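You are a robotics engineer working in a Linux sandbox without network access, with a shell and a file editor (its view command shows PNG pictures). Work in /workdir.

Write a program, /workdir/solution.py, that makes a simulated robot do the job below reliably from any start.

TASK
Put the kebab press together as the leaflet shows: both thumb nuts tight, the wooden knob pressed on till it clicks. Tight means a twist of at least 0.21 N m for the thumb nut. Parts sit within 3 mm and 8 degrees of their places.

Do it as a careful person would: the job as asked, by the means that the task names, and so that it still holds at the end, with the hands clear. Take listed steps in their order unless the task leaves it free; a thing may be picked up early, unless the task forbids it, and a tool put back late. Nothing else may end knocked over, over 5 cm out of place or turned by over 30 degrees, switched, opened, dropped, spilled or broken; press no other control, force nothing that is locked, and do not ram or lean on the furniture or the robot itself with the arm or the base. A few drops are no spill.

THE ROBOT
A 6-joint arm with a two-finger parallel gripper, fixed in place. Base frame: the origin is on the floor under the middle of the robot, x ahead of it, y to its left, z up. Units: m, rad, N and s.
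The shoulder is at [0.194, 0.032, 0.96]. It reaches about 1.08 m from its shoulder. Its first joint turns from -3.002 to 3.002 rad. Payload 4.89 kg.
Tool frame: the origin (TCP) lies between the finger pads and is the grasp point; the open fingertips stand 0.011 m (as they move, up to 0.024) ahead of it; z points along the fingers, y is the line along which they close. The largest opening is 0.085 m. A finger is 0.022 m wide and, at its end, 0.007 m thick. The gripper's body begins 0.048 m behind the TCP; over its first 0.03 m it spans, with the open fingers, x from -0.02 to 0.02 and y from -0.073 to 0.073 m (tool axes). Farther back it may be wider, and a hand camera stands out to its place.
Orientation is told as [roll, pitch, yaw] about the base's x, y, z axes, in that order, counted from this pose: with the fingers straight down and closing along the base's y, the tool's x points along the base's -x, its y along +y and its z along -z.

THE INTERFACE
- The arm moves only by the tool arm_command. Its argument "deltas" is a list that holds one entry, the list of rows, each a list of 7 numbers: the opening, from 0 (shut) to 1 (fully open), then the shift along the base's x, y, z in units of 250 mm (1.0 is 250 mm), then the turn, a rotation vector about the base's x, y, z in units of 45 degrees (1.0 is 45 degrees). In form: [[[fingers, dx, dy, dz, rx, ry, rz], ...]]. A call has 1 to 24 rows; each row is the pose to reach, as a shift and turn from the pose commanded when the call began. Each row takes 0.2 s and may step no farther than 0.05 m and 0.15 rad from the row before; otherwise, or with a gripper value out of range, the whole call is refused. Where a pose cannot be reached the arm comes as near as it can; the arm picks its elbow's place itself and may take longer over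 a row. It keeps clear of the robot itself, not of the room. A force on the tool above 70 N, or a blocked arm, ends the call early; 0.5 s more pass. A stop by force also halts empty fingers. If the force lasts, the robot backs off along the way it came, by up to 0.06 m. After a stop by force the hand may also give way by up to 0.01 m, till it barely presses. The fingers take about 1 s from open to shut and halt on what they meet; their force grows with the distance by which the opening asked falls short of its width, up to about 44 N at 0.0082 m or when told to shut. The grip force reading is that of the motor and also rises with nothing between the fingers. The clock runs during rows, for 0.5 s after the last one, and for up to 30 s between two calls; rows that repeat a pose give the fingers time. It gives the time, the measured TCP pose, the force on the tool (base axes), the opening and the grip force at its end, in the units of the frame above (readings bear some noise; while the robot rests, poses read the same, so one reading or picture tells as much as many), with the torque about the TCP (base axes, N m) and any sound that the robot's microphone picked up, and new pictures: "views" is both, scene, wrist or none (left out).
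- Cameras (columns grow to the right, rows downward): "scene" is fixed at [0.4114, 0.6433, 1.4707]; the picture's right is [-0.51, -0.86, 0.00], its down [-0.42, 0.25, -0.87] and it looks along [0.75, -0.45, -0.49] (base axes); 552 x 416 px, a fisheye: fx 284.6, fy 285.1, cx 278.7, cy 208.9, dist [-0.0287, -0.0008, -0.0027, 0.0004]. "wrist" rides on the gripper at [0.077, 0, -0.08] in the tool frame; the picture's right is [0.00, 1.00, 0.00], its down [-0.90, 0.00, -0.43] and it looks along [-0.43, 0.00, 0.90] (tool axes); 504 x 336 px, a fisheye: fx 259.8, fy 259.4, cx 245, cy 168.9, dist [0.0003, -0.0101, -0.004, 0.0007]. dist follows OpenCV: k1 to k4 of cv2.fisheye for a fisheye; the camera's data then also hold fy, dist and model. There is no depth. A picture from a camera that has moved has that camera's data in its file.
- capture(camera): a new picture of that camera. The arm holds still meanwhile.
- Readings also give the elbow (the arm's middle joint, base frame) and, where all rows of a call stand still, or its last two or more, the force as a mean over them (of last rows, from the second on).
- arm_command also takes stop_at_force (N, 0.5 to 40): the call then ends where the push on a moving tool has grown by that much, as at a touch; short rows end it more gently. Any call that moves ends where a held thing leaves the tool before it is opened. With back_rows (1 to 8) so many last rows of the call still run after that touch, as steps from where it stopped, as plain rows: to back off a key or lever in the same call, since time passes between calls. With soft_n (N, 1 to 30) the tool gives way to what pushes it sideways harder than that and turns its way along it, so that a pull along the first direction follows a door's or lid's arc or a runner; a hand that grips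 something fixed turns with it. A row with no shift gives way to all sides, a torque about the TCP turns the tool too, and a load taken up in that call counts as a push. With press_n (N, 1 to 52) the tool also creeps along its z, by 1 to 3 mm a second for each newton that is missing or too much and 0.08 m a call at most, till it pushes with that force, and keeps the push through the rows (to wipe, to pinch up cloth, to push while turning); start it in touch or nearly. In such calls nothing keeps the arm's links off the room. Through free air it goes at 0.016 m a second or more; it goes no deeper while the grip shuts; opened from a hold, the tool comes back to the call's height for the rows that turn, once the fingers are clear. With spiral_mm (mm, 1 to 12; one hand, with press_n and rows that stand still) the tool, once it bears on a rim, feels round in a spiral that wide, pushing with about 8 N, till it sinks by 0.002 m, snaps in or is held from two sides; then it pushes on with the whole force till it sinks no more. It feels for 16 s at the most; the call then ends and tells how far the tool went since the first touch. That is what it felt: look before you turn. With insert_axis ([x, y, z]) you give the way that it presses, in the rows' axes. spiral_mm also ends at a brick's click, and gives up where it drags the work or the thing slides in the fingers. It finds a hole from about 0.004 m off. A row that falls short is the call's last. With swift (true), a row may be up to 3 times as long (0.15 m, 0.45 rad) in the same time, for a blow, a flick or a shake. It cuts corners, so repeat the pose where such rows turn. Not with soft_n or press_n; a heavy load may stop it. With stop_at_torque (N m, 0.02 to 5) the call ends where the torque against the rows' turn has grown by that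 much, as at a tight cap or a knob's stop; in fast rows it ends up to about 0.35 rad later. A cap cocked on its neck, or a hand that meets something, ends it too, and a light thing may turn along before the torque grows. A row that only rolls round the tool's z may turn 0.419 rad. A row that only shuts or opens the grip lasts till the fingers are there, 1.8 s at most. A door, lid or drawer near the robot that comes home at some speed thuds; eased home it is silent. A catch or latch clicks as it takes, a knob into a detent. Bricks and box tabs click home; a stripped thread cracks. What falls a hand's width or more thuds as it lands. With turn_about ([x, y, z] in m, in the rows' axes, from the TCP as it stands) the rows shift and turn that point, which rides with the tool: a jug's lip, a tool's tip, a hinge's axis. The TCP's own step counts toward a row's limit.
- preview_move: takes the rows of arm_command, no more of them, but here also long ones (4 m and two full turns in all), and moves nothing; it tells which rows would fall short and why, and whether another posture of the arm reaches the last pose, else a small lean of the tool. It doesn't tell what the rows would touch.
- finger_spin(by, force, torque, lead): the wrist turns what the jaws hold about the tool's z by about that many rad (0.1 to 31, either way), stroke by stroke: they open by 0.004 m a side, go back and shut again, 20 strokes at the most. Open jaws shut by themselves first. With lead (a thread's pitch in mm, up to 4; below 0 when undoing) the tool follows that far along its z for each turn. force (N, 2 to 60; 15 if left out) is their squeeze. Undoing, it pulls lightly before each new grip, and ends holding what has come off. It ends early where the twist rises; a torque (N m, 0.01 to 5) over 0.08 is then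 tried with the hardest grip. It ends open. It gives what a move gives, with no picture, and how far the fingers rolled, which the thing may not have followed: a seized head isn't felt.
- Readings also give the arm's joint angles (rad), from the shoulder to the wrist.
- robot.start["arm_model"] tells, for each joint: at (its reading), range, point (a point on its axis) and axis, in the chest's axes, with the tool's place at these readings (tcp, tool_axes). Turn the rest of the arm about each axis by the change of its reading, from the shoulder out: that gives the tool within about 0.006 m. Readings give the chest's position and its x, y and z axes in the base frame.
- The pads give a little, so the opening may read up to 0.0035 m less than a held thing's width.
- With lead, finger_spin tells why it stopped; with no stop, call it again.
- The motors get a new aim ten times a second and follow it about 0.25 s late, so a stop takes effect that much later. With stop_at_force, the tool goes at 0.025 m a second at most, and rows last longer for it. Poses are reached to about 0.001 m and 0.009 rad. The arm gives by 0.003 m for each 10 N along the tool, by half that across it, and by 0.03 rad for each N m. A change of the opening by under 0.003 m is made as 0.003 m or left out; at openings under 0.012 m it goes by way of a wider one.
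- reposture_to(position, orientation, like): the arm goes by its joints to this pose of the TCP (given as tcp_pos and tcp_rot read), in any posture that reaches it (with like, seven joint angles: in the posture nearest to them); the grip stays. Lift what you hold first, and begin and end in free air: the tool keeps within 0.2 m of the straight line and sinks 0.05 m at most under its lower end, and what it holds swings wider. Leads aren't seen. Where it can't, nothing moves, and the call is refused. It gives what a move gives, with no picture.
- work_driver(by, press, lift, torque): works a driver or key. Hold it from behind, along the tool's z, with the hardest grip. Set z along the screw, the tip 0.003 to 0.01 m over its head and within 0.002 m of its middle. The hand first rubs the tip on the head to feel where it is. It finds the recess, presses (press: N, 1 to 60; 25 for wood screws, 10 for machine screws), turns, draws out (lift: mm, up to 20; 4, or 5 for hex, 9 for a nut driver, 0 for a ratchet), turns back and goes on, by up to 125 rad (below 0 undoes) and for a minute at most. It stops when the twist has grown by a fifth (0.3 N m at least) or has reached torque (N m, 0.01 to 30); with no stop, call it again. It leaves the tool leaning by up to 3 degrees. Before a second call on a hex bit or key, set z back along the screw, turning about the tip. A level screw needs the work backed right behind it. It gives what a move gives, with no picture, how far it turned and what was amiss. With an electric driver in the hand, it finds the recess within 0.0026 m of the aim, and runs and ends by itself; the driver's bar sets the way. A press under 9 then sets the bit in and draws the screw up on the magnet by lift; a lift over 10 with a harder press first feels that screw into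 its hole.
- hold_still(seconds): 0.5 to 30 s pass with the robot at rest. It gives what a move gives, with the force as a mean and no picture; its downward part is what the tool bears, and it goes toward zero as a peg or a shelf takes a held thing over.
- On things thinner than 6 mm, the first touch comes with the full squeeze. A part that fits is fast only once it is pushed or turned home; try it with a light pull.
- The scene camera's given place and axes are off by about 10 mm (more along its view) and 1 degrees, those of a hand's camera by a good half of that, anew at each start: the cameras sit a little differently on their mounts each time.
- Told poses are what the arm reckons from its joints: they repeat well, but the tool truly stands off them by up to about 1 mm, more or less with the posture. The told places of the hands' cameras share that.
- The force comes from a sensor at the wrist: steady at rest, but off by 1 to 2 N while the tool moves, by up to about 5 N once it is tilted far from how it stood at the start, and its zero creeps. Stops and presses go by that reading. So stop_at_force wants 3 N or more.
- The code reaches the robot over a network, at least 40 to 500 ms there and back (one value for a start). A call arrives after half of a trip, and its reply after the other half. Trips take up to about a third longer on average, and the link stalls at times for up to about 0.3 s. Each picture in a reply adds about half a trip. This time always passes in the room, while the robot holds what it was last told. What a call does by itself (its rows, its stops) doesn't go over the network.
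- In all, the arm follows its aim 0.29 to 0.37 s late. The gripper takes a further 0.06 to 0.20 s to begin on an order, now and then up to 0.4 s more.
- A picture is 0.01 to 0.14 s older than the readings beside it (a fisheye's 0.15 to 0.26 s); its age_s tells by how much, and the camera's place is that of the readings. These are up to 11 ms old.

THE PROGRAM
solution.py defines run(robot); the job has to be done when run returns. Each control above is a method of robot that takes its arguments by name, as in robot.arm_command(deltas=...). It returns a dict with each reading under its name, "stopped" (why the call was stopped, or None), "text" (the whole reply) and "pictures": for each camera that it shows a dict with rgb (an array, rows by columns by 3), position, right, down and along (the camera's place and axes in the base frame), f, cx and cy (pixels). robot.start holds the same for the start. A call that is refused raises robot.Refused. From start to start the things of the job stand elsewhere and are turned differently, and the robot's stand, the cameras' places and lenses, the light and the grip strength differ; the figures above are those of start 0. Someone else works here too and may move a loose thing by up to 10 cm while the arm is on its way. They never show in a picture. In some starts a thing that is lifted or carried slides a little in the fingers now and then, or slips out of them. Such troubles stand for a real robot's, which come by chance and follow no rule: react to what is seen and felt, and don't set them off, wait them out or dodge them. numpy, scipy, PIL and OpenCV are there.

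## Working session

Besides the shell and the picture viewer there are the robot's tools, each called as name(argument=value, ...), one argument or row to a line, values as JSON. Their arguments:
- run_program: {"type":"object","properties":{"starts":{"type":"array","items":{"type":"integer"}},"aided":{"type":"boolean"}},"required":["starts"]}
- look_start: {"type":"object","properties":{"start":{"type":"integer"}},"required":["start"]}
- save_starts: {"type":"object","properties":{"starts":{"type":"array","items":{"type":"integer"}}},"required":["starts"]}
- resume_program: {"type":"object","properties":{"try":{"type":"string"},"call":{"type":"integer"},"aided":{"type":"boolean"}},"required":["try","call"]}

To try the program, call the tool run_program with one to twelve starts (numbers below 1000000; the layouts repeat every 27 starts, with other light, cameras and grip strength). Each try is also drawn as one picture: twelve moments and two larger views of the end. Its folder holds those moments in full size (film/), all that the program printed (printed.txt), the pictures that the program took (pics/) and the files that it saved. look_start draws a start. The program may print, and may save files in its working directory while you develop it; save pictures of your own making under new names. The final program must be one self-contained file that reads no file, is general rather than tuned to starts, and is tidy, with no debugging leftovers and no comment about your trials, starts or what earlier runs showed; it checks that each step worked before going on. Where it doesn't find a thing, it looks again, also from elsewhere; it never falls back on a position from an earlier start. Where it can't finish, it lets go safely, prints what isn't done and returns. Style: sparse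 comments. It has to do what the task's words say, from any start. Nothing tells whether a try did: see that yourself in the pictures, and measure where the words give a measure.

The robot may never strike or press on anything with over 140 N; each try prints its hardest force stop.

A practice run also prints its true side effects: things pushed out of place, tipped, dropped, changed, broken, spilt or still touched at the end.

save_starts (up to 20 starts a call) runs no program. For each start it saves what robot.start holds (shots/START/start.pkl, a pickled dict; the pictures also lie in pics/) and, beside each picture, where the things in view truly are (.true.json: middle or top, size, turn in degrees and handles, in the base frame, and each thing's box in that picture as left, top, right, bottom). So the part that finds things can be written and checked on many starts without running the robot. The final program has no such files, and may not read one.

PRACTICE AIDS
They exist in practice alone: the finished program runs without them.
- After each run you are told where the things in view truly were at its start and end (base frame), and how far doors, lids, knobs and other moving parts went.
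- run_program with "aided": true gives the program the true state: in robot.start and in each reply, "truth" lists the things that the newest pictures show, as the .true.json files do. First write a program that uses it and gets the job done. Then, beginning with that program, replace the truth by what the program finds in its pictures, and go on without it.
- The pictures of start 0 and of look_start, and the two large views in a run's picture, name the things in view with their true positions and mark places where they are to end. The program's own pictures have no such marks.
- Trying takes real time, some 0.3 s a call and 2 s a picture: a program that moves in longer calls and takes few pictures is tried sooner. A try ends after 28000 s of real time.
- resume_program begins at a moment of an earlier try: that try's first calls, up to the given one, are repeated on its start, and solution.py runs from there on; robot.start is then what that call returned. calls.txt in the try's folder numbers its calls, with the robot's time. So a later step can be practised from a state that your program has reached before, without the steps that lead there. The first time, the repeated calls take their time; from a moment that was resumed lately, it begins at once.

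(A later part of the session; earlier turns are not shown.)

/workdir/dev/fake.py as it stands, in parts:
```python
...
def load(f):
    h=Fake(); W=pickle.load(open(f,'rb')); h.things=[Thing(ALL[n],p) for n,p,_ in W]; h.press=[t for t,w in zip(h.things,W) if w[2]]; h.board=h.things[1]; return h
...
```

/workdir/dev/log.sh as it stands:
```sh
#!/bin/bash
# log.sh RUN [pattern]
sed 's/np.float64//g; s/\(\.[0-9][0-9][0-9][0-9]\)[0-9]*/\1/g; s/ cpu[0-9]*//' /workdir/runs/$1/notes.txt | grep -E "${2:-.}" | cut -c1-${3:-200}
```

run_program(
  starts=[66,67,68,72,73,75,76,77,78,79],
  aided=true,
)

```text
start 66: the program ran to its end; ended at 1202 s after 334 calls; force stops 0; side effects: none; picture: runs/031_start66/film.png
truly, at the start (base frame, m): press stand middle [0.706, -0.223, 0.849], turned 28.0 degrees; steel dish middle [0.485, -0.219, 0.764], turned 9.0 degrees; black spacer middle [0.571, -0.032, 0.781], turned 29.0 degrees; black spacer middle [0.557, -0.117, 0.781], turned -171.0 degrees; wide yoke middle [0.725, 0.06, 0.772], turned -90.0 degrees; brass nozzle middle [0.525, -0.36, 0.78], turned -90.0 degrees; steel barrel middle [0.512, -0.55, 0.789], turned -118.0 degrees; white piston middle [0.717, -0.53, 0.814], turned -127.0 degrees; red crossbar middle [0.63, 0.06, 0.773], turned -90.0 degrees; green collar middle [0.467, -0.023, 0.76], turned 79.0 degrees; thumb nut middle [0.599, -0.453, 0.76], turned -28.0 degrees; thumb nut middle [0.618, -0.516, 0.76], turned 110.0 degrees; wooden knob middle [0.57, -0.702, 0.758], turned 63.0 degrees
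truly, at the end (base frame, m): press stand middle [0.706, -0.223, 0.849], turned 28.0 degrees; steel dish middle [0.705, -0.222, 0.782], turned 8.0 degrees; black spacer middle [0.769, -0.189, 0.799], turned 27.0 degrees; black spacer middle [0.642, -0.256, 0.799], turned -167.0 degrees; wide yoke middle [0.706, -0.222, 0.834], turned -152.0 degrees; steel barrel middle [0.706, -0.222, 0.877], turned -90.0 degrees; white piston middle [0.706, -0.222, 0.914], turned -113.0 degrees; red crossbar middle [0.705, -0.222, 0.922], turned -152.0 degrees; green collar middle [0.706, -0.222, 0.937], turned 71.0 degrees; thumb nut middle [0.643, -0.257, 0.937], turned -68.0 degrees; thumb nut middle [0.769, -0.189, 0.937], turned -42.0 degrees; wooden knob middle [0.706, -0.222, 0.983], turned 86.0 degrees; blue prep board middle [0.625, -0.2, 0.746], turned -90.0 degrees; leaflet middle [0.974, -0.102, 0.873], turned -101.0 degrees; white nozzle holder middle [0.525, -0.36, 0.765], turned -90.0 degrees
Mishap: the arm was stopped in row 7: the held thing left the tool.

start 67: the program ran to its end; ended at 1226 s after 308 calls; force stops 0; side effects: none; picture: runs/031_start67/film.png
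truly, at the start (base frame, m): press stand middle [0.804, -0.146, 0.849], turned -90.0 degrees; steel dish middle [0.662, -0.147, 0.764], turned -90.0 degrees; black spacer middle [0.61, 0.183, 0.781], turned -86.0 degrees; black spacer middle [0.725, 0.224, 0.781], turned 159.0 degrees; wide yoke middle [0.873, 0.114, 0.772], turned -90.0 degrees; brass nozzle middle [0.675, -0.307, 0.78], turned -90.0 degrees; steel barrel middle [0.875, -0.296, 0.789], turned -178.0 degrees; white piston middle [0.921, -0.411, 0.814], turned 89.0 degrees; red crossbar middle [0.778, 0.114, 0.773], turned -90.0 degrees; green collar middle [0.627, -0.049, 0.76], turned 169.0 degrees; thumb nut middle [0.809, -0.377, 0.76], turned -94.0 degrees; thumb nut middle [0.907, -0.479, 0.76], turned 99.0 degrees; wooden knob middle [0.763, -0.543, 0.77], turned -111.0 degrees
truly, at the end (base frame, m): press stand middle [0.804, -0.146, 0.849], turned -90.0 degrees; steel dish middle [0.803, -0.146, 0.782], turned -75.0 degrees; black spacer middle [0.804, -0.219, 0.799], turned -102.0 degrees; black spacer middle [0.804, -0.075, 0.799], turned 143.0 degrees; wide yoke middle [0.804, -0.146, 0.834], turned -90.0 degrees; steel barrel middle [0.803, -0.146, 0.877], turned -163.0 degrees; white piston middle [0.804, -0.146, 0.914], turned 103.0 degrees; red crossbar middle [0.804, -0.146, 0.922], turned -90.0 degrees; green collar middle [0.804, -0.146, 0.937], turned 169.0 degrees; thumb nut middle [0.804, -0.218, 0.937], turned 8.0 degrees; thumb nut middle [0.804, -0.074, 0.937], turned -49.0 degrees; wooden knob middle [0.804, -0.146, 0.983], turned -81.0 degrees; blue prep board middle [0.774, -0.146, 0.746], turned -90.0 degrees; white nozzle holder middle [0.675, -0.307, 0.765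], turned -90.0 degrees; leaflet middle [1.128, -0.141, 0.873], turned -93.0 degrees

start 68: the program ran to its end; ended at 162 s after 43 calls; force stops 0; side effects: none; picture: runs/031_start68/film.png
truly, at the start (base frame, m): press stand middle [0.355, -0.569, 0.849], turned -134.0 degrees; steel dish middle [0.183, -0.483, 0.764], turned -142.0 degrees; black spacer middle [0.483, -0.198, 0.781], turned 91.0 degrees; black spacer middle [0.484, -0.562, 0.781], turned 141.0 degrees; wide yoke middle [0.585, -0.429, 0.772], turned -134.0 degrees; brass nozzle middle [0.15, -0.594, 0.78], turned -134.0 degrees; steel barrel middle [0.338, -0.783, 0.789], turned -124.0 degrees; white piston middle [0.27, -0.733, 0.814], turned 172.0 degrees; red crossbar middle [0.517, -0.364, 0.773], turned -134.0 degrees; green collar middle [0.391, -0.332, 0.76], turned 29.0 degrees; thumb nut middle [0.124, -0.725, 0.76], turned 72.0 degrees; thumb nut middle [0.268, -0.841, 0.76], turned -160.0 degrees; wooden knob middle [0.014, -0.831, 0.77], turned -48.0 degrees; blue prep board middle [0.333, -0.548, 0.746], turned -134.0 degrees; white nozzle holder middle [0.15, -0.594, 0.765], turned -134.0 degrees; white plate rest middle [0.553, -0.398, 0.759], turned -134.0 degrees
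truly, at the end (base frame, m): press stand middle [0.355, -0.569, 0.849], turned -134.0 degrees; steel dish middle [0.278, -0.477, 0.764], turned -144.0 degrees; black spacer middle [0.483, -0.198, 0.781], turned 91.0 degrees; black spacer middle [0.484, -0.562, 0.781], turned 141.0 degrees; wide yoke middle [0.585, -0.429, 0.772], turned -134.0 degrees; brass nozzle middle [0.15, -0.594, 0.78], turned -134.0 degrees; steel barrel middle [0.338, -0.783, 0.789], turned -124.0 degrees; white piston middle [0.27, -0.733, 0.814], turned 172.0 degrees; red crossbar middle [0.517, -0.364, 0.773], turned -134.0 degrees; green collar middle [0.391, -0.332, 0.76], turned 29.0 degrees; thumb nut middle [0.124, -0.725, 0.76], turned 72.0 degrees; wooden knob middle [0.014, -0.831, 0.77], turned -48.0 degrees
Mishap: the dish is no longer there.
Mishap: the arm fell short.
Mishap: the arm fell short.
Mishap: the arm fell short.
Mishap: the arm fell short.
Mishap: the arm fell short.
Mishap: the arm fell short.
Not done: dish, spacer, spacer, yoke, nozzle, barrel, piston, crossbar, thumb nut, thumb nut, collar, knob
The hand is not drawn back: the arm fell short.

start 72: the program ran to its end; ended at 1020 s after 305 calls; force stops 0; side effects: none; picture: runs/031_start72/film.png
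truly, at the start (base frame, m): press stand middle [0.753, -0.142, 0.849], turned -89.0 degrees; steel dish middle [0.594, -0.133, 0.764], turned -49.0 degrees; black spacer middle [0.862, -0.081, 0.781], turned -122.0 degrees; black spacer middle [0.653, 0.007, 0.781], turned 3.0 degrees; wide yoke middle [0.82, 0.118, 0.772], turned -89.0 degrees; brass nozzle middle [0.624, -0.304, 0.78], turned -89.0 degrees; steel barrel middle [0.881, -0.202, 0.789], turned 5.0 degrees; white piston middle [0.877, -0.292, 0.814], turned 109.0 degrees; red crossbar middle [0.725, 0.117, 0.773], turned -89.0 degrees; green collar middle [0.57, 0.195, 0.76], turned 147.0 degrees; thumb nut middle [0.736, -0.412, 0.76], turned 157.0 degrees; thumb nut middle [0.885, -0.41, 0.76], turned 89.0 degrees; wooden knob middle [0.814, -0.515, 0.77], turned 38.0 degrees; white nozzle holder middle [0.624, -0.304, 0.765], turned -89.0 degrees
truly, at the end (base frame, m): press stand middle [0.752, -0.142, 0.849], turned -89.0 degrees; steel dish middle [0.751, -0.143, 0.782], turned -35.0 degrees; black spacer middle [0.753, -0.214, 0.799], turned -142.0 degrees; black spacer middle [0.752, -0.07, 0.799], turned 4.0 degrees; wide yoke middle [0.753, -0.142, 0.834], turned -89.0 degrees; steel barrel middle [0.752, -0.143, 0.877], turned 5.0 degrees; white piston middle [0.751, -0.143, 0.914], turned 109.0 degrees; red crossbar middle [0.752, -0.142, 0.922], turned -89.0 degrees; green collar middle [0.751, -0.142, 0.937], turned 118.0 degrees; thumb nut middle [0.753, -0.214, 0.937], turned -92.0 degrees; thumb nut middle [0.752, -0.07, 0.937], turned 6.0 degrees; wooden knob middle [0.751, -0.143, 0.983], turned 50.0 degrees; blue prep board middle [0.722, -0.143, 0.746], turned -89.0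 degrees; white nozzle holder middle [0.624, -0.304, 0.765], turned -89.0 degrees

start 73: the program ran to its end; ended at 1082 s after 295 calls; force stops 0; side effects: none; picture: runs/031_start73/film.png
truly, at the start (base frame, m): press stand middle [0.805, -0.3, 0.849], turned -90.0 degrees; steel dish middle [0.648, -0.336, 0.764], turned -180.0 degrees; black spacer middle [0.628, 0.013, 0.781], turned 10.0 degrees; black spacer middle [0.694, -0.047, 0.781], turned -139.0 degrees; wide yoke middle [0.875, -0.04, 0.772], turned -90.0 degrees; brass nozzle middle [0.675, -0.46, 0.78], turned -90.0 degrees; steel barrel middle [0.743, -0.633, 0.789], turned 176.0 degrees; white piston middle [0.836, -0.528, 0.814], turned 81.0 degrees; red crossbar middle [0.78, -0.04, 0.773], turned -90.0 degrees; green collar middle [0.621, 0.06, 0.76], turned 169.0 degrees; thumb nut middle [0.761, -0.434, 0.76], turned 178.0 degrees; thumb nut middle [0.733, -0.551, 0.76], turned -149.0 degrees; wooden knob middle [0.618, -0.618, 0.77], turned 11.0 degrees
truly, at the end (base frame, m): press stand middle [0.805, -0.3, 0.849], turned -90.0 degrees; steel dish middle [0.804, -0.301, 0.782], turned -165.0 degrees; black spacer middle [0.805, -0.228, 0.799], turned -12.0 degrees; wide yoke middle [0.805, -0.299, 0.834], turned -90.0 degrees; steel barrel middle [0.805, -0.3, 0.877], turned -169.0 degrees; white piston middle [0.805, -0.299, 0.914], turned 96.0 degrees; red crossbar middle [0.806, -0.3, 0.922], turned -90.0 degrees; green collar middle [0.805, -0.3, 0.937], turned 140.0 degrees; thumb nut middle [0.805, -0.372, 0.937], turned 56.0 degrees; thumb nut middle [0.805, -0.228, 0.937], turned 54.0 degrees; wooden knob middle [0.805, -0.299, 0.983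], turned 42.0 degrees; blue prep board middle [0.775, -0.3, 0.746], turned -90.0 degrees; white nozzle holder middle [0.675, -0.46, 0.765], turned -90.0 degrees; leaflet middle [1.111, -0.282, 0.873], turned -82.0 degrees

start 75: the program ran to its end; ended at 1002 s after 294 calls; force stops 0; side effects: none; picture: runs/031_start75/film.png
truly, at the start (base frame, m): press stand middle [0.693, -0.269, 0.849], turned -24.0 degrees; steel dish middle [0.484, -0.272, 0.764], turned -135.0 degrees; black spacer middle [0.792, 0.033, 0.781], turned 178.0 degrees; black spacer middle [0.521, -0.018, 0.781], turned 168.0 degrees; wide yoke middle [0.726, -0.011, 0.772], turned -88.0 degrees; brass nozzle middle [0.54, -0.437, 0.78], turned -88.0 degrees; steel barrel middle [0.777, -0.44, 0.789], turned -118.0 degrees; white piston middle [0.745, -0.54, 0.814], turned -92.0 degrees; red crossbar middle [0.631, -0.014, 0.773], turned -88.0 degrees; green collar middle [0.466, -0.048, 0.76], turned -109.0 degrees; thumb nut middle [0.616, -0.513, 0.76], turned -85.0 degrees; thumb nut middle [0.627, -0.576, 0.76], turned 13.0 degrees; wooden knob middle [0.485, -0.632, 0.77], turned 35.0 degrees; white plate rest middle [0.681, -0.012, 0.759], turned -88.0 degrees
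truly, at the end (base frame, m): press stand middle [0.693, -0.269, 0.849], turned -24.0 degrees; steel dish middle [0.691, -0.27, 0.782], turned -115.0 degrees; black spacer middle [0.759, -0.299, 0.799], turned 153.0 degrees; black spacer middle [0.628, -0.24, 0.799], turned 137.0 degrees; wide yoke middle [0.693, -0.269, 0.834], turned 156.0 degrees; steel barrel middle [0.692, -0.27, 0.877], turned -114.0 degrees; white piston middle [0.692, -0.27, 0.914], turned -73.0 degrees; red crossbar middle [0.693, -0.27, 0.922], turned -24.0 degrees; green collar middle [0.692, -0.269, 0.937], turned -60.0 degrees; thumb nut middle [0.627, -0.24, 0.937], turned -117.0 degrees; thumb nut middle [0.759, -0.298, 0.937], turned -159.0 degrees; wooden knob middle [0.692, -0.27, 0.983], turned 70.0 degrees; blue prep board middle [0.635, -0.274, 0.746], turned -88.0 degrees; leaflet middle [0.975, -0.234, 0.873], turned -90.0 degrees; white nozzle holder middle [0.54, -0.437, 0.765], turned -88.0 degrees

start 76: the program ran to its end; ended at 1016 s after 292 calls; force stops 0; side effects: none; picture: runs/031_start76/film.png
truly, at the start (base frame, m): press stand middle [0.763, -0.207, 0.849], turned -92.0 degrees; steel dish middle [0.621, -0.203, 0.764], turned -92.0 degrees; black spacer middle [0.576, 0.162, 0.781], turned -27.0 degrees; black spacer middle [0.68, 0.104, 0.781], turned 142.0 degrees; wide yoke middle [0.84, 0.051, 0.772], turned -92.0 degrees; brass nozzle middle [0.628, -0.363, 0.78], turned -92.0 degrees; steel barrel middle [0.883, -0.313, 0.789], turned -167.0 degrees; white piston middle [0.802, -0.54, 0.814], turned -16.0 degrees; red crossbar middle [0.745, 0.054, 0.773], turned -92.0 degrees; green collar middle [0.608, -0.009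, 0.76], turned 90.0 degrees; thumb nut middle [0.717, -0.515, 0.76], turned -62.0 degrees; thumb nut middle [0.804, -0.408, 0.76], turned -176.0 degrees; wooden knob middle [0.557, -0.585, 0.77], turned -108.0 degrees; blue prep board middle [0.733, -0.206, 0.746], turned -92.0 degrees; white nozzle holder middle [0.628, -0.363, 0.765], turned -92.0 degrees
truly, at the end (base frame, m): press stand middle [0.762, -0.207, 0.849], turned -92.0 degrees; steel dish middle [0.761, -0.207, 0.782], turned -92.0 degrees; black spacer middle [0.764, -0.135, 0.799], turned -60.0 degrees; black spacer middle [0.761, -0.278, 0.799], turned 95.0 degrees; wide yoke middle [0.763, -0.206, 0.834], turned -92.0 degrees; steel barrel middle [0.762, -0.206, 0.877], turned -167.0 degrees; white piston middle [0.762, -0.207, 0.914], turned -1.0 degrees; red crossbar middle [0.762, -0.206, 0.922], turned -92.0 degrees; green collar middle [0.762, -0.206, 0.937], turned 90.0 degrees; thumb nut middle [0.764, -0.135, 0.937], turned 155.0 degrees; thumb nut middle [0.76, -0.279, 0.937], turned 75.0 degrees; wooden knob middle [0.762, -0.207, 0.983], turned -79.0 degrees; blue prep board middle [0.733, -0.206, 0.746], turned -92.0 degrees; leaflet middle [1.057, -0.173, 0.873], turned -97.0 degrees; white nozzle holder middle [0.628, -0.363, 0.765], turned -92.0 degrees

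start 77: the program ran to its end; ended at 1140 s after 291 calls; force stops 0; side effects: none; picture: runs/031_start77/film.png
truly, at the start (base frame, m): press stand middle [0.705, -0.15, 0.849], turned -90.0 degrees; steel dish middle [0.563, -0.15, 0.764], turned -90.0 degrees; black spacer middle [0.772, -0.012, 0.781], turned 147.0 degrees; black spacer middle [0.841, -0.013, 0.781], turned -111.0 degrees; wide yoke middle [0.775, 0.11, 0.772], turned -90.0 degrees; brass nozzle middle [0.575, -0.31, 0.78], turned -90.0 degrees; steel barrel middle [0.842, -0.441, 0.789], turned 102.0 degrees; white piston middle [0.832, -0.342, 0.814], turned 141.0 degrees; red crossbar middle [0.68, 0.11, 0.773], turned -90.0 degrees; green collar middle [0.496, 0.1, 0.756], turned 100.0 degrees; thumb nut middle [0.637, -0.354, 0.76], turned -95.0 degrees; thumb nut middle [0.576, -0.411, 0.76], turned 91.0 degrees; wooden knob middle [0.548, -0.543, 0.77], turned -10.0 degrees; white plate rest middle [0.73, 0.11, 0.759], turned -90.0 degrees
truly, at the end (base frame, m): press stand middle [0.705, -0.15, 0.849], turned -90.0 degrees; steel dish middle [0.705, -0.151, 0.782], turned -90.0 degrees; black spacer middle [0.705, -0.222, 0.799], turned 119.0 degrees; black spacer middle [0.705, -0.078, 0.799], turned -102.0 degrees; wide yoke middle [0.705, -0.15, 0.834], turned -90.0 degrees; steel barrel middle [0.706, -0.15, 0.877], turned 116.0 degrees; white piston middle [0.705, -0.15, 0.914], turned 156.0 degrees; red crossbar middle [0.706, -0.15, 0.922], turned -90.0 degrees; green collar middle [0.706, -0.15, 0.937], turned 14.0 degrees; thumb nut middle [0.705, -0.222, 0.937], turned -179.0 degrees; thumb nut middle [0.705, -0.078, 0.937], turned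 -65.0 degrees; wooden knob middle [0.705, -0.15, 0.983], turned 21.0 degrees; blue prep board middle [0.675, -0.15, 0.746], turned -90.0 degrees; white nozzle holder middle [0.575, -0.31, 0.765], turned -90.0 degrees; leaflet middle [1.017, -0.167, 0.873], turned -101.0 degrees

start 78: the program ran to its end; ended at 1256 s after 366 calls; force stops 0; side effects: none; picture: runs/031_start78/film.png
truly, at the start (base frame, m): press stand middle [0.753, -0.26, 0.849], turned -91.0 degrees; steel dish middle [0.611, -0.257, 0.764], turned -91.0 degrees; black spacer middle [0.666, 0.023, 0.781], turned 4.0 degrees; black spacer middle [0.643, -0.097, 0.781], turned -128.0 degrees; wide yoke middle [0.828, -0.002, 0.772], turned -91.0 degrees; brass nozzle middle [0.62, -0.418, 0.78], turned -91.0 degrees; steel barrel middle [0.75, -0.418, 0.789], turned 35.0 degrees; white piston middle [0.795, -0.596, 0.814], turned 126.0 degrees; red crossbar middle [0.733, 0.0, 0.773], turned -91.0 degrees; green collar middle [0.548, -0.063, 0.756], turned 28.0 degrees; thumb nut middle [0.791, -0.491, 0.76], turned -173.0 degrees; thumb nut middle [0.859, -0.421, 0.76], turned -64.0 degrees; wooden knob middle [0.579, -0.612, 0.77], turned 91.0 degrees; white plate rest middle [0.783, -0.001, 0.759], turned -91.0 degrees; blue prep board middle [0.723, -0.26, 0.746], turned -91.0 degrees
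truly, at the end (base frame, m): press stand middle [0.753, -0.26, 0.849], turned -91.0 degrees; steel dish middle [0.753, -0.262, 0.782], turned -91.0 degrees; black spacer middle [0.754, -0.189, 0.799], turned -10.0 degrees; black spacer middle [0.751, -0.332, 0.799], turned -158.0 degrees; wide yoke middle [0.753, -0.261, 0.834], turned -91.0 degrees; steel barrel middle [0.753, -0.261, 0.877], turned 35.0 degrees; white piston middle [0.753, -0.261, 0.914], turned 140.0 degrees; red crossbar middle [0.754, -0.261, 0.922], turned -91.0 degrees; green collar middle [0.754, -0.261, 0.937], turned -49.0 degrees; thumb nut middle [0.754, -0.188, 0.937], turned 144.0 degrees; thumb nut middle [0.752, -0.332, 0.937], turned 53.0 degrees; wooden knob middle [0.753, -0.261, 0.983], turned 120.0 degrees; blue prep board middle [0.723, -0.26, 0.746], turned -91.0 degrees; white nozzle holder middle [0.62, -0.418, 0.765], turned -91.0 degrees
Mishap: the arm was stopped in row 4: the held thing left the tool.

start 79: the program ran to its end; ended at 1066 s after 312 calls; force stops 0; side effects: none; picture: runs/031_start79/film.png
truly, at the start (base frame, m): press stand middle [0.767, -0.293, 0.849], turned -58.0 degrees; steel dish middle [0.535, -0.349, 0.764], turned 30.0 degrees; black spacer middle [0.507, -0.175, 0.781], turned -13.0 degrees; black spacer middle [0.625, 0.053, 0.781], turned -70.0 degrees; wide yoke middle [0.775, -0.04, 0.772], turned -90.0 degrees; brass nozzle middle [0.575, -0.46, 0.78], turned -90.0 degrees; steel barrel middle [0.689, -0.481, 0.789], turned -3.0 degrees; white piston middle [0.789, -0.484, 0.814], turned 156.0 degrees; red crossbar middle [0.68, -0.04, 0.773], turned -90.0 degrees; green collar middle [0.607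, -0.241, 0.76], turned 6.0 degrees; thumb nut middle [0.575, -0.55, 0.76], turned -90.0 degrees; thumb nut middle [0.6, -0.609, 0.76], turned -157.0 degrees; wooden knob middle [0.7, -0.661, 0.77], turned 86.0 degrees; white nozzle holder middle [0.575, -0.46, 0.765], turned -90.0 degrees; blue prep board middle [0.675, -0.3, 0.746], turned -90.0 degrees
truly, at the end (base frame, m): press stand middle [0.767, -0.293, 0.849], turned -58.0 degrees; steel dish middle [0.768, -0.294, 0.782], turned 47.0 degrees; black spacer middle [0.729, -0.232, 0.799], turned -18.0 degrees; wide yoke middle [0.767, -0.292, 0.834], turned -58.0 degrees; steel barrel middle [0.766, -0.293, 0.877], turned 14.0 degrees; white piston middle [0.767, -0.293, 0.914], turned 174.0 degrees; red crossbar middle [0.768, -0.293, 0.922], turned 122.0 degrees; green collar middle [0.767, -0.293, 0.937], turned -7.0 degrees; thumb nut middle [0.729, -0.232, 0.937], turned 148.0 degrees; thumb nut middle [0.806, -0.354, 0.937], turned 52.0 degrees; wooden knob middle [0.767, -0.293, 0.983], turned 104.0 degrees; leaflet middle [1.022, -0.263, 0.873], turned -99.0 degrees; blue prep board middle [0.675, -0.3, 0.746], turned -90.0 degrees
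```

```bash
cd /workdir && dev/log.sh 031_start68 . 220 | tail -30; tail -25 runs/031_start68/calls.txt | cut -c1-250; cat src/b_kin.py
```

```text
[19 59s] locate 0.39 stand [ 0.3549 -0.5684  0.849 ] t0 err[-0.1  0.6  0. ] tt0
[19 59s] locate 0.44 crossbar [ 0.5174 -0.3627  0.773 ] t0 err[ 0.4  1.3 -0. ] tt0
[19 59s] locate 0.42 nozzle [ 0.1489 -0.5939  0.78  ] t0 err[-1.1  0.1  0. ] tt0
[19 59s] mount [ 3.1 -0.7 -1.8 -7.5 -1.7 -1. ]
[19 59s] locate 0.53 collar [ 0.3915 -0.3326  0.76  ] t0 err[ 0.5 -0.6  0. ] tt0
[19 59s] locate 0.52 thumb nut [ 0.1241 -0.7259  0.76  ] t0 err[ 0.1 -0.9 -0. ] tt0
[19 59s] locate 0.4 thumb nut [ 0.268  -0.8416  0.76  ] t0 err[ 0.  -0.6 -0. ] tt0
[19 59s] locate 0.45 knob [ 0.0147 -0.8308  0.77  ] t0 err[ 0.7  0.2 -0. ] tt0
[19 59s] locate 0.49 yoke [ 0.5852 -0.4296  0.772 ] t0 err[ 0.2 -0.6  0. ] tt0
[19 59s] locate 0.51 spacer [ 0.4826 -0.1981  0.781 ] t0 err[-0.4 -0.1  0. ] tt0
[19 59s] locate 0.48 spacer [ 0.484  -0.5627  0.781 ] t0 err[ 0.  -0.7  0. ] tt0
[19 59s] locate 0.47 piston [ 0.2704 -0.7338  0.8145] t0 err[ 0.4 -0.8  0.5] tt0
[19 59s] locate 0.37 dish [ 0.1827 -0.4829  0.7635] t0 err[-0.3  0.1 -0.5] tt0
[19 59s] locate 0.38 barrel [ 0.3379 -0.7828  0.7895] t0 err[-0.1  0.2  0.5] tt0
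[19 59s] confirm 0.37 holder [ 0.1502 -0.5944  0.765 ] t0
[19 59s] confirm 0.25 rest [ 0.5509 -0.4008  0.759 ] t0 err[-2.1 -2.8  0. ] tt0
[31 127s] mount [ 2.8 -0.7 -1.5 -7.4 -1.  -1.1]
[31 127s] stand stand [ 0.3545 -0.5688  0.849 ] t0 err[-0.5  0.2 -0. ] tt0
[31 127s] == dish [0.32 0.27 0.  ]
[33 141s] confirm 0.04 dish [ 0.1899 -0.4968  0.7635] t0 err[-88.1 -19.8  -0.5] tt0
[33 141s] TROUBLE the dish is no longer there
[37 155s] TROUBLE the arm fell short
[38 156s] TROUBLE the arm fell short
[39 157s] TROUBLE the arm fell short
[40 158s] TROUBLE the arm fell short
[41 160s] TROUBLE the arm fell short
[42 161s] TROUBLE the arm fell short
19 59.0 s arm_command
20 93.8 s arm_command
21 95.2 s arm_command
22 100.3 s arm_command
23 101.7 s arm_command
24 106.4 s arm_command
25 107.7 s arm_command
26 111.0 s arm_command
27 112.3 s arm_command
28 118.0 s arm_command
29 123.3 s arm_command
30 125.2 s arm_command
31 126.6 s arm_command
32 140.0 s arm_command
33 141.3 s arm_command
34 143.1 s arm_command
35 148.6 s arm_command
36 153.9 s arm_command
37 155.1 s arm_command
38 156.2 s arm_command
39 157.3 s arm_command
40 158.4 s arm_command
41 159.5 s arm_command
42 160.6 s arm_command
43 161.8 s arm_command


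# ---------------------------------------------------------------- kinematics

BASE = np.array([0.06, 0.0, 0.96])
UPPER, FORE, SIDE, WRIST, TOOL = 0.425, 0.392, 0.134, 0.1, 0.2418
Q_LOW = np.array([-1.84, -1.5, 0.14, -1.05, 0.4, -3.0])
Q_HIGH = np.array([2.9, 1.85, 2.75, 4.65, 2.75, 3.0])


def arm_frames(q):
    """Elbow, end of forearm, wrist point, sideways axis and tool pose for joint rows q."""
    q1, q2, q3, q4, q5, q6 = (q[..., i, None] for i in range(6))
    ahead = np.cos(q1) * X + np.sin(q1) * Y
    left = np.cross(Z, ahead)

    def lean(angle):
        return np.sin(angle) * ahead + np.cos(angle) * Z

    elbow = BASE + UPPER * lean(q2)
    fore = elbow + FORE * lean(q2 + q3)
    link = lean(np.pi / 2 + q2 + q3 - q4)
    wrist = fore + SIDE * left + WRIST * link
    z = np.sin(q5) * lean(np.pi + q2 + q3 - q4) + np.cos(q5) * left
    x = -np.cos(q6) * link - np.sin(q6) * np.cross(z, link)
    return elbow, fore, wrist, left, pose(np.stack([x, np.cross(z, x), z], -1), wrist + TOOL * z)


def forward(q):
    return arm_frames(q)[-1]


def inverse(T):
    """Joint rows for tool poses T, and which of them lie within reach and range."""
    x, z = T[..., :3, 0], T[..., :3, 2]
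    w = T[..., :3, 3] - TOOL * z - BASE
    out = np.sqrt(np.maximum(w[..., 0] ** 2 + w[..., 1] ** 2 - SIDE ** 2, 1e-6))
    q1 = np.arctan2(w[..., 1], w[..., 0]) - np.arctan2(SIDE, out)
    ahead = np.cos(q1)[..., None] * X + np.sin(q1)[..., None] * Y
    left = np.cross(Z, ahead)
    link = unit(np.cross(z, left))
    a, b = out - WRIST * dot(link, ahead), w[..., 2] - WRIST * link[..., 2]
    q3 = np.arccos(np.clip((a * a + b * b - UPPER ** 2 - FORE ** 2) / (2 * UPPER * FORE), -1, 1))
    q2 = np.arctan2(a, b) - np.arctan2(FORE * np.sin(q3), UPPER + FORE * np.cos(q3))
    q4 = q2 + q3 + np.arctan2(link[..., 2], dot(link, ahead))
    q5 = np.arccos(np.clip(dot(z, left), -1, 1))
    q6 = np.arctan2(-dot(x, np.cross(z, link)), -dot(x, link))
    q = np.stack([q1, q2, q3, q4, q5, q6], -1)
    return q, np.all((q > Q_LOW) & (q < Q_HIGH), -1)


def fingertip(width):
    """How far the fingertips stand ahead of the TCP at this opening."""
    return 0.024 - 0.057 * (1 - np.sqrt(1 - ((width / 2 - 0.0065) / 0.057) ** 2))


def hand_balls(width):
    """Spheres (x, y, z, radius) in the tool frame that cover the hand."""
    tip, half = fingertip(width), width / 2
    balls = []
    for s in (-1, 1):
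        for x in (-0.0075, 0.0075):
            balls += [(x, s * (half + 0.0035), tip - d, 0.004) for d in (0.0035, 0.011, 0.02)]
            balls += [(x, s * (half + 0.006), tip - 0.03, 0.006),
                      (x, s * (half + 0.017), tip - 0.05, 0.014),
                      (1.8 * x, s * (half + 0.004), tip - 0.05, 0.007),
                      (x, s * (0.6 * half + 0.031), -0.062, 0.014)]
        balls += [(0, s * (0.2 * half + 0.051), -0.083, 0.015), (0, s * 0.018, -0.068, 0.021),
                  (-0.043, s * 0.01, -0.09, 0.016), (-0.043, s * 0.01, -0.116, 0.016)]
    balls += [(0, 0, -0.068, 0.021), (0.083, 0, -0.096, 0.025), (0.055, 0, -0.116, 0.012)]
    balls += [(0, 0, z, 0.042) for z in (-0.112, -0.14, -0.17, -0.2, -0.225, -0.25, -0.275)]
    return np.array(balls)


def arm_balls(q, carried):
    """Centres and radii of the spheres on the hand (carried) and on the arm's links."""
    elbow, fore, wrist, left, T = arm_frames(q)
    knee = fore + SIDE * left
    links = [(elbow + k * (fore - elbow) + 0.007 * left, 0.067) for k in np.linspace(0, 1.02, 11)]
    links += [(fore + k * left, 0.044) for k in (0.065, 0.1)]
    links += [(knee + k * (wrist - knee), 0.044) for k in (-0.4, -0.1, 0.2, 0.5, 0.8)]
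    centres = np.concatenate([carry(T, carried[:, :3]), np.stack([c for c, _ in links], -2)], -2)
    return centres, np.r_[carried[:, 3], [r for _, r in links]]
```

View /workdir/runs/031_start68/film.png

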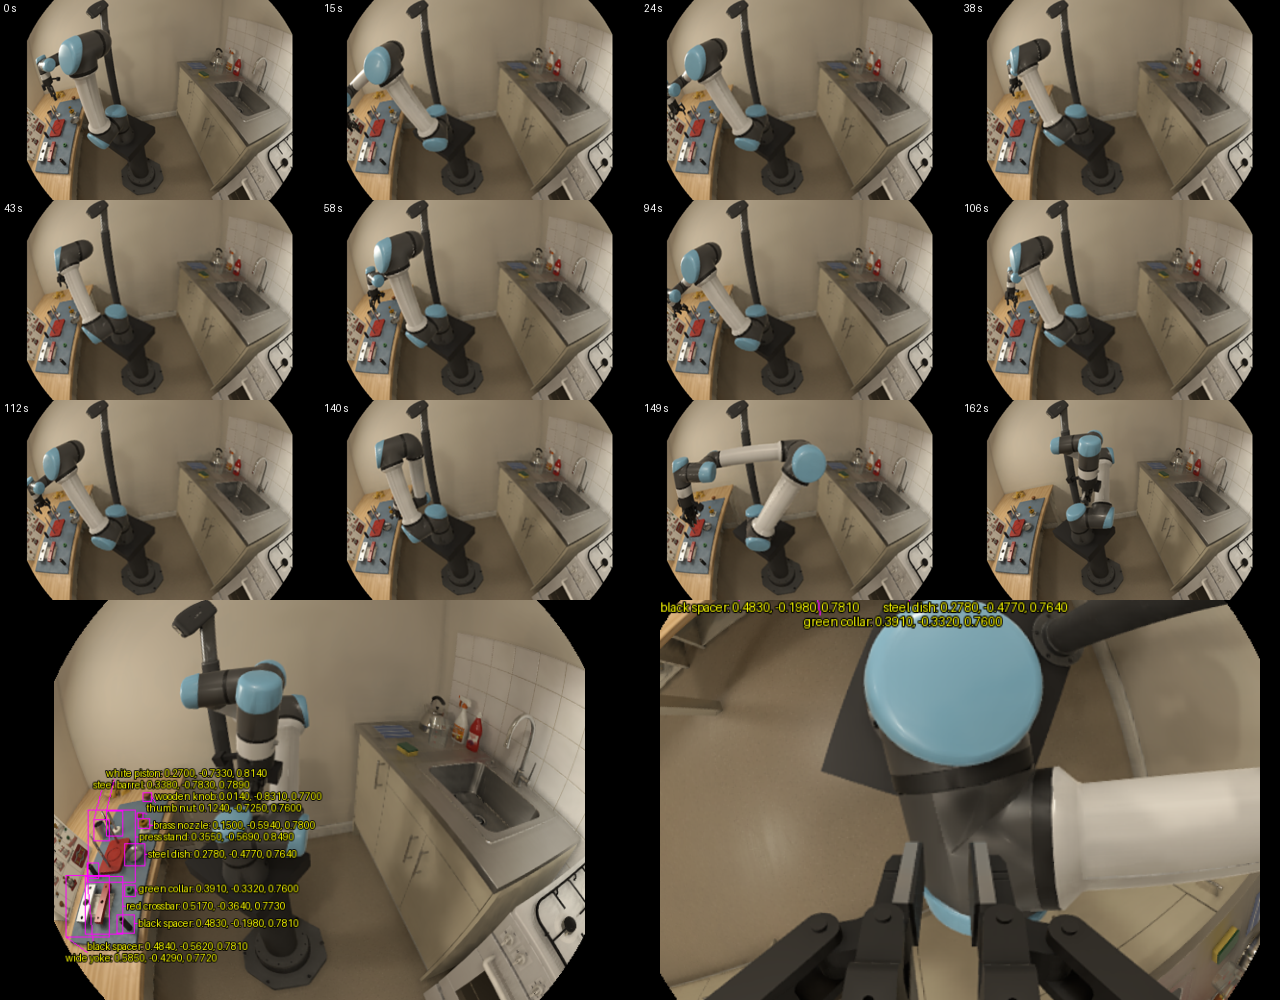

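```bash
cd /workdir && python3 - <<'E'
import json,numpy as np
np.set_printoptions(precision=3,suppress=True,linewidth=200)
L=json.load(open('runs/031_start68/log.json'))
for i in range(31,39):
    n,kw,r=L[i]
    d=np.array(kw['deltas'][0])
    print(i,n,len(d),'last',d[-1,1:4]*.25,'pos',r['tcp_pos'],r['tcp_rot'],'q',r.get('joint angles'))
    print('   ',r['text'][:300].replace('\n',' | '))
E
```

```text
31 arm_command 2 last [0. 0. 0.] pos [0.3381, -0.5478, 0.9763] [0.038, 0.162, 2.466] q [-1.349, 0.257, 0.0, 1.766, 2.173, 1.499, 2.477]
    clock: 126.6 | tcp_pos: [0.3381, -0.5478, 0.9763] | tcp_rot: [0.038, 0.162, 2.466] | force: [0.0, 0.1, -0.3] | mean force: [0.27, 0.09, -0.12] | moment: [-0.01, 0.0, 0.02] | width: 0.0852 | grasp_force: 0.1 | joint angles: [-1.349, 0.257, 0.0, 1.766, 2.173, 1.499, 2.477] | elbow: [0.09, -0.1039, 1.371] | joints allow a
32 arm_command 13 last [-0.176  0.134 -0.151] pos [0.1627, -0.4132, 0.8251] [0.511, -0.003, -2.856] q [-1.792, 0.23, 0.0, 2.679, 3.368, 1.333, 1.117]
    clock: 140.0 | tcp_pos: [0.1627, -0.4132, 0.8251] | tcp_rot: [0.511, -0.003, -2.856] | force: [0.2, 0.0, -0.5] | moment: [-0.02, 0.02, 0.02] | width: 0.0189 | grasp_force: 0.1 | joint angles: [-1.792, 0.23, 0.0, 2.679, 3.368, 1.333, 1.117] | elbow: [0.0449, -0.0958, 1.3739] | joints allow a turn about the tool's z of
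33 arm_command 2 last [0. 0. 0.] pos [0.1628, -0.4131, 0.8251] [0.511, -0.001, -2.856] q [-1.792, 0.23, 0.0, 2.679, 3.367, 1.332, 1.117]
    clock: 141.3 | tcp_pos: [0.1628, -0.4131, 0.8251] | tcp_rot: [0.511, -0.001, -2.856] | force: [0.4, -0.3, -0.7] | mean force: [0.25, -0.11, -0.48] | moment: [0.0, 0.04, 0.02] | width: 0.0189 | grasp_force: 0.0 | joint angles: [-1.792, 0.23, 0.0, 2.679, 3.367, 1.332, 1.117] | elbow: [0.0449, -0.0958, 1.3739] | joints al
34 arm_command 3 last [-0.007  0.023  0.044] pos [0.1557, -0.3896, 0.8682] [0.511, -0.001, -2.856] q [-1.84, -0.049, 0.0, 2.714, 3.112, 1.311, 1.073]
    clock: 143.1 | tcp_pos: [0.1557, -0.3896, 0.8682] | tcp_rot: [0.511, -0.001, -2.856] | force: [0.5, 0.2, -1.2] | moment: [-0.09, 0.04, -0.01] | width: 0.0189 | grasp_force: 0.1 | joint angles: [-1.84, -0.049, 0.0, 2.714, 3.112, 1.311, 1.073] | elbow: [0.0719, 0.018, 1.3849] | joints allow a turn about the tool's z of
35 arm_command 22 last [0.218 0.276 0.243] pos [0.3744, -0.1139, 1.1113] [0.082, -0.197, -1.033] q [-0.785, -0.592, 0.0, 2.128, 1.745, 1.539, 0.244]
    clock: 148.6 | tcp_pos: [0.3744, -0.1139, 1.1113] | tcp_rot: [0.082, -0.197, -1.033] | force: [0.3, 0.0, -0.3] | moment: [0.01, 0.03, 0.01] | width: 0.0189 | grasp_force: 0.0 | joint angles: [-0.785, -0.592, 0.0, 2.128, 1.745, 1.539, 0.244] | elbow: [-0.103, 0.1729, 1.3129] | joints allow a turn about the tool's z of
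36 arm_command 22 last [-0.316  0.219 -0.001] pos [0.0593, 0.1059, 1.1106] [0.15, 0.217, 1.855] q [0.517, -0.981, 0.0, 2.11, 0.929, 1.744, -1.304]
    clock: 153.9 | tcp_pos: [0.0593, 0.1059, 1.1106] | tcp_rot: [0.15, 0.217, 1.855] | force: [-0.1, -0.3, -0.4] | moment: [0.06, 0.02, 0.03] | width: 0.0189 | grasp_force: 0.0 | joint angles: [0.517, -0.981, 0.0, 2.11, 0.929, 1.744, -1.304] | elbow: [-0.251, -0.1691, 1.196] | joints allow a turn about the tool's z of: [
37 arm_command 19 last [ 0.027 -0.214 -0.091] pos [0.047, 0.0987, 1.1106] [0.18, 0.222, 1.966] q [0.571, -0.991, 0.0, 2.108, 0.897, 1.754, -1.354]
    clock: 155.1 | tcp_pos: [0.047, 0.0987, 1.1106] | tcp_rot: [0.18, 0.222, 1.966] | force: [0.0, 0.1, -0.3] | moment: [-0.01, 0.01, 0.02] | width: 0.0189 | grasp_force: 0.1 | joint angles: [0.571, -0.991, 0.0, 2.108, 0.897, 1.754, -1.354] | elbow: [-0.2428, -0.1858, 1.1929] | out of reach, approached as far as the arm 
38 arm_command 3 last [0.004 0.013 0.048] pos [0.0478, 0.0994, 1.1116] [0.182, 0.222, 1.967] q [0.571, -0.986, 0.0, 2.105, 0.897, 1.754, -1.354]
    clock: 156.2 | tcp_pos: [0.0478, 0.0994, 1.1116] | tcp_rot: [0.182, 0.222, 1.967] | force: [0.0, 0.5, -0.5] | moment: [-0.07, 0.03, 0.03] | width: 0.0189 | grasp_force: 0.1 | joint angles: [0.571, -0.986, 0.0, 2.105, 0.897, 1.754, -1.354] | elbow: [-0.2419, -0.1859, 1.1941] | out of reach, approached as far as the ar
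```

```bash
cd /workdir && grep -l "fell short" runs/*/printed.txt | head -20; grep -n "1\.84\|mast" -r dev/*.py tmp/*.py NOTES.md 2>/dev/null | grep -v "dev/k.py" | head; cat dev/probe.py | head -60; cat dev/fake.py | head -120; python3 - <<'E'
import pickle
s=pickle.load(open('/workdir/shots/0/start.pkl','rb'))
for j in s['arm_model']['joints']: print(j)
import glob
for f in sorted(glob.glob('/workdir/shots/*/start.pkl'),key=lambda f:int(f.split('/')[-2])):
    s=pickle.load(open(f,'rb')); print(f.split('/')[-2],s['tcp_pos'],s['tcp_rot'],s['joint angles'])
E
```

```text
runs/017_start17/printed.txt
runs/018_start14/printed.txt
runs/031_start68/printed.txt


def run(robot):
    arm = Arm(robot)
    np.set_printoptions(precision=3, suppress=True)

    def stand(r):
        t = r["truth"]
        t = t.get("things", []) if isinstance(t, dict) else t
        t = [x for x in t if "stand" in x["name"]]
        return t[0] if t else None

    def tips(t):
        return carry(shift([*t["centre"][:2], BOARD_TOP]) @ turn(Z, np.radians(t["yaw"])), np.array([[-POST, 0, .194], [POST, 0, .194]]))

    def joints(tip, da, ds, dz):
        w = tip - BASE
        out = np.sqrt(w[0] ** 2 + w[1] ** 2 - ds ** 2)
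        q1 = np.arctan2(w[1], w[0]) - np.arctan2(ds, out)
        a, b = out - da, w[2] + dz
        q3 = np.arccos((a * a + b * b - UPPER ** 2 - FORE ** 2) / (2 * UPPER * FORE))
        q2 = np.arctan2(a, b) - np.arctan2(FORE * np.sin(q3), UPPER + FORE * np.cos(q3))
        return np.array([q1, q2, q3, q2 + q3, 0.2, 1.57])

    t = stand(robot.start)
    print(t)
    q = joints(tips(t)[0], 0, 0, 0.2)
    T = forward(q)
    arm.follow([line(arm.tool, shift(0.15*Z) @ arm.tool)])
    arm.follow([joint_line(arm.tool, T)])
    print(arm.reply["joint angles"], q)
    for ds, da in [(0.05, 0), (0.08, 0), (0.11, 0), (0.134, 0), (0.16, 0), (0.134, -0.03), (0.134, -0.055), (0.134, 0.03), (0.134, 0.06), (0.134, 0.1), (0.11, 0.1), (0.09, 0.1), (0.134, 0.13), (0.18, 0.1), (0.22, 0.1), (0.26, 0.1), (0.29, 0.1), (0.07, -0.04), (0.07, 0.04)]:
        t = stand(arm.reply) or t
        both = sorted(tips(t), key=lambda p: -norm(p - BASE))
        tip = both[0]
        for rows in (line(arm.tool, shift(0.06 * Z) @ arm.tool, 0.03), None):
            arm.send(rows if rows is not None else line(arm.tool, forward(joints(tip, da, ds, 0.13)), 0.03))
        top = 0.12
        arm.send(line(arm.tool, forward(joints(tip, da, ds, top)), 0.02))
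        hit = None
        for dz in np.arange(top, 0.0, -0.003):
            r = arm.send(line(arm.tool, forward(joints(tip, da, ds, dz)), 0.02))
            n = stand(r) or t
            if "leant" in r["text"] or r["stopped"] or n["centre"] != t["centre"] or n["yaw"] != t["yaw"]:
                hit = [l for l in r["text"].split("\n") if "leant" in l], n["centre"] != t["centre"]
                break
        e, f, w, left, _ = arm_frames(np.array(r["joint angles"])[[0, 1, 3, 4, 5, 6]])
        a = unit(f - e)
        d = tip - f
        print([np.round(x - f, 3) @ np.array([unit((f - BASE) * [1, 1, 0]), left, Z]).T for x in both], ds, da, "dz %.3f" % (f[2] - tip[2]), hit)
from u import *
ALL={k.name:k for k in vars(K).values() if isinstance(k,Kind)}
class Fake(Job):
    def __init__(s): s.tool=shift([.5,0,1.05])@DOWN; s.width=s.opening=.085; s.held=None; s.random=np.random.default_rng(0)
def load(f):
    h=Fake(); W=pickle.load(open(f,'rb')); h.things=[Thing(ALL[n],p) for n,p,_ in W]; h.press=[t for t,w in zip(h.things,W) if w[2]]; h.board=h.things[1]; return h
def of(h,k): return [t for t in h.things if t.kind is k]Traceback (most recent call last):
  File "<stdin>", line 3, in <module>
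KeyError: 'joints'
```

```bash
cd /workdir && python3 - <<'E'
import pickle,glob,json,numpy as np
s=pickle.load(open('/workdir/shots/0/start.pkl','rb'))
print(s['arm_model'])
seen=set()
for f in sorted(glob.glob('/workdir/shots/*/start.pkl'),key=lambda f:int(f.split('/')[-2])):
    s=pickle.load(open(f,'rb')); print(f.split('/')[-2],s['tcp_pos'],s['tcp_rot'],s['joint angles'])
E
dev/log.sh 018_start14 "TROUBLE|==" | head -20; ls tmp/*.pkl tmp/w* 2>/dev/null | head -40
```

```text
{'at': [-1.33902, 0.14853, 0.0, 1.66295, 1.81462, 1.57115, -1.33971], 'range': [[-2.96706, 2.96706], [-1.65806, 1.95477], [0.0, 0.0], [0.03491, 2.86234], [-1.15192, 4.76475], [-2.96706, 2.96706], [-3.05433, 3.05433]], 'point': [[0.06, 0.0, 0.0], [0.1943, 0.0317, 0.0], [0.1943, 0.0317, 0.0], [0.0813, -0.0596, 0.4203], [0.1687, -0.4301, 0.3269], [0.2923, -0.4009, 0.3269], [0.3154, -0.4986, 0.2272]], 'axis': [[0.0, 0.0, 1.0], [0.9732, 0.2298, 0.0], [0.0, 0.0, 0.0], [0.9732, 0.2298, 0.0], [-0.9732, -0.2298, 0.0], [-0.2298, 0.9732, -0.0031], [0.0003, -0.0031, -1.0]], 'slides': [False, False, False, False, False, False, False], 'tcp': [0.3154, -0.499, 0.0851], 'tool_axes': [[-1.0, -0.0008, -0.0003], [-0.0008, 1.0, -0.0031], [0.0003, -0.0031, -1.0]]}
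0 [0.3157, -0.4988, 1.0452] [-0.004, 0.0, 0.002] [-1.339, 0.148, 0.0, 1.663, 1.815, 1.571, -1.34]
1 [0.4041, 0.4255, 1.0911] [0.002, 0.0, -0.002] [0.642, 0.098, 0.0, 1.6, 1.698, 1.571, 0.644]
2 [0.2559, -0.3525, 1.0816] [0.0, 0.0, 0.0] [-1.401, -0.258, 0.0, 1.95, 1.691, 1.571, -1.401]
3 [0.5643, 0.2608, 1.08] [0.0, -0.001, 0.0] [0.239, 0.15, 0.0, 1.569, 1.721, 1.571, 0.239]
4 [0.5459, 0.1263, 1.022] [0.0, 0.0, 0.002] [-0.016, 0.026, 0.0, 1.859, 1.885, 1.571, -0.017]
5 [0.3815, 0.2516, 1.0929] [0.0, -0.002, 0.0] [0.33, -0.25, 0.0, 1.916, 1.669, 1.571, 0.33]
6 [0.3382, -0.5126, 1.0139] [-0.002, 0.0, 0.0] [-1.306, 0.222, 0.0, 1.656, 1.88, 1.571, -1.306]
7 [0.1579, -0.4182, 1.0133] [0.0, 0.0, 0.0] [-1.658, -0.15, 0.0, 2.046, 1.895, 1.571, -1.658]
8 [0.4497, 0.2753, 1.0658] [0.0, 0.0, 0.0] [0.33, -0.063, 0.0, 1.829, 1.766, 1.571, 0.33]
9 [0.5328, -0.0902, 1.0574] [0.0, 0.0, 0.002] [-0.471, -0.049, 0.0, 1.838, 1.789, 1.571, -0.473]
10 [0.3753, -0.2275, 1.1053] [0.0, 0.002, 0.0] [-0.977, -0.302, 0.0, 1.92, 1.616, 1.573, -0.977]
11 [0.4745, -0.3428, 1.0098] [0.0, 0.0, 0.0] [-0.942, 0.12, 0.0, 1.789, 1.909, 1.571, -0.942]
12 [0.2213, -0.3979, 1.0422] [0.002, 0.002, 0.0] [-1.503, -0.171, 0.0, 1.984, 1.813, 1.573, -1.503]
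13 [0.3088, -0.3155, 1.0767] [-0.002, 0.002, 0.002] [-1.243, -0.262, 0.0, 1.965, 1.703, 1.573, -1.244]
14 [0.2994, -0.4477, 1.0384] [0.0, 0.0, 0.0] [-1.347, 0.028, 0.0, 1.812, 1.84, 1.571, -1.347]
15 [0.2849, -0.463, 1.0966] [0.0, 0.0, 0.0] [-1.382, 0.017, 0.0, 1.67, 1.689, 1.571, -1.382]
16 [0.6066, -0.22, 1.0043] [0.0, 0.0, 0.0] [-0.613, 0.244, 0.0, 1.655, 1.897, 1.571, -0.611]
17 [0.3152, -0.4919, 1.0384] [0.0, 0.0, 0.0] [-1.337, 0.138, 0.0, 1.691, 1.831, 1.571, -1.335]
18 [0.4411, -0.2649, 1.0423] [0.0, 0.0, 0.0] [-0.901, -0.082, 0.0, 1.909, 1.826, 1.571, -0.901]
19 [0.537, 0.1536, 1.0726] [0.0, 0.0, 0.0] [0.04, -0.007, 0.0, 1.758, 1.752, 1.571, 0.04]
20 [0.5609, 0.0101, 1.0152] [0.0, -0.002, 0.0] [-0.251, 0.028, 0.0, 1.876, 1.904, 1.571, -0.251]
21 [0.5525, 0.0927, 1.1012] [0.0, 0.0, 0.0] [-0.086, -0.016, 0.0, 1.693, 1.677, 1.571, -0.086]
22 [0.5167, 0.2171, 1.0203] [0.0, 0.0, -0.002] [0.176, 0.037, 0.0, 1.852, 1.888, 1.573, 0.176]
23 [0.5552, -0.0773, 1.0923] [0.0, 0.0, 0.0] [-0.426, -0.014, 0.0, 1.714, 1.702, 1.571, -0.426]
24 [0.5511, 0.1659, 1.0569] [0.0, 0.0, -0.002] [0.065, 0.042, 0.0, 1.749, 1.792, 1.571, 0.066]
25 [0.3926, -0.3279, 1.0031] [0.0, 0.0, 0.002] [-1.07, -0.045, 0.0, 1.979, 1.936, 1.571, -1.07]
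26 [0.5996, -0.1088, 1.0268] [0.003, -0.002, 0.007] [-0.447, 0.136, 0.0, 1.724, 1.862, 1.567, -0.454]
[31 124s] == dish ((0.3710), (0.2732), (0,))
[41 154s] TROUBLE the dish slipped
[41 154s] TROUBLE in empty_hand the dish slipped
[68 231s] == dish ((0.3652), (0.3427), (0,))
[75 255s] TROUBLE no free way
[110 364s] == dish ((0.3668), (0.3499), (0,))
[117 390s] TROUBLE no free way
[148 488s] == dish ((0.3649), (0.3431), (0,))
[155 511s] TROUBLE no free way
[216 728s] TROUBLE the arm fell short
[217 729s] TROUBLE the arm fell short
[218 730s] TROUBLE the arm fell short
[219 731s] TROUBLE the arm fell short
tmp/cal007.pkl
tmp/cals.pkl
tmp/held.pkl
tmp/held2.pkl
tmp/hyp0.pkl
tmp/hyp1.pkl
tmp/w17.pkl
tmp/w17.pkl
tmp/w17a.pkl
tmp/w17a.pkl
```

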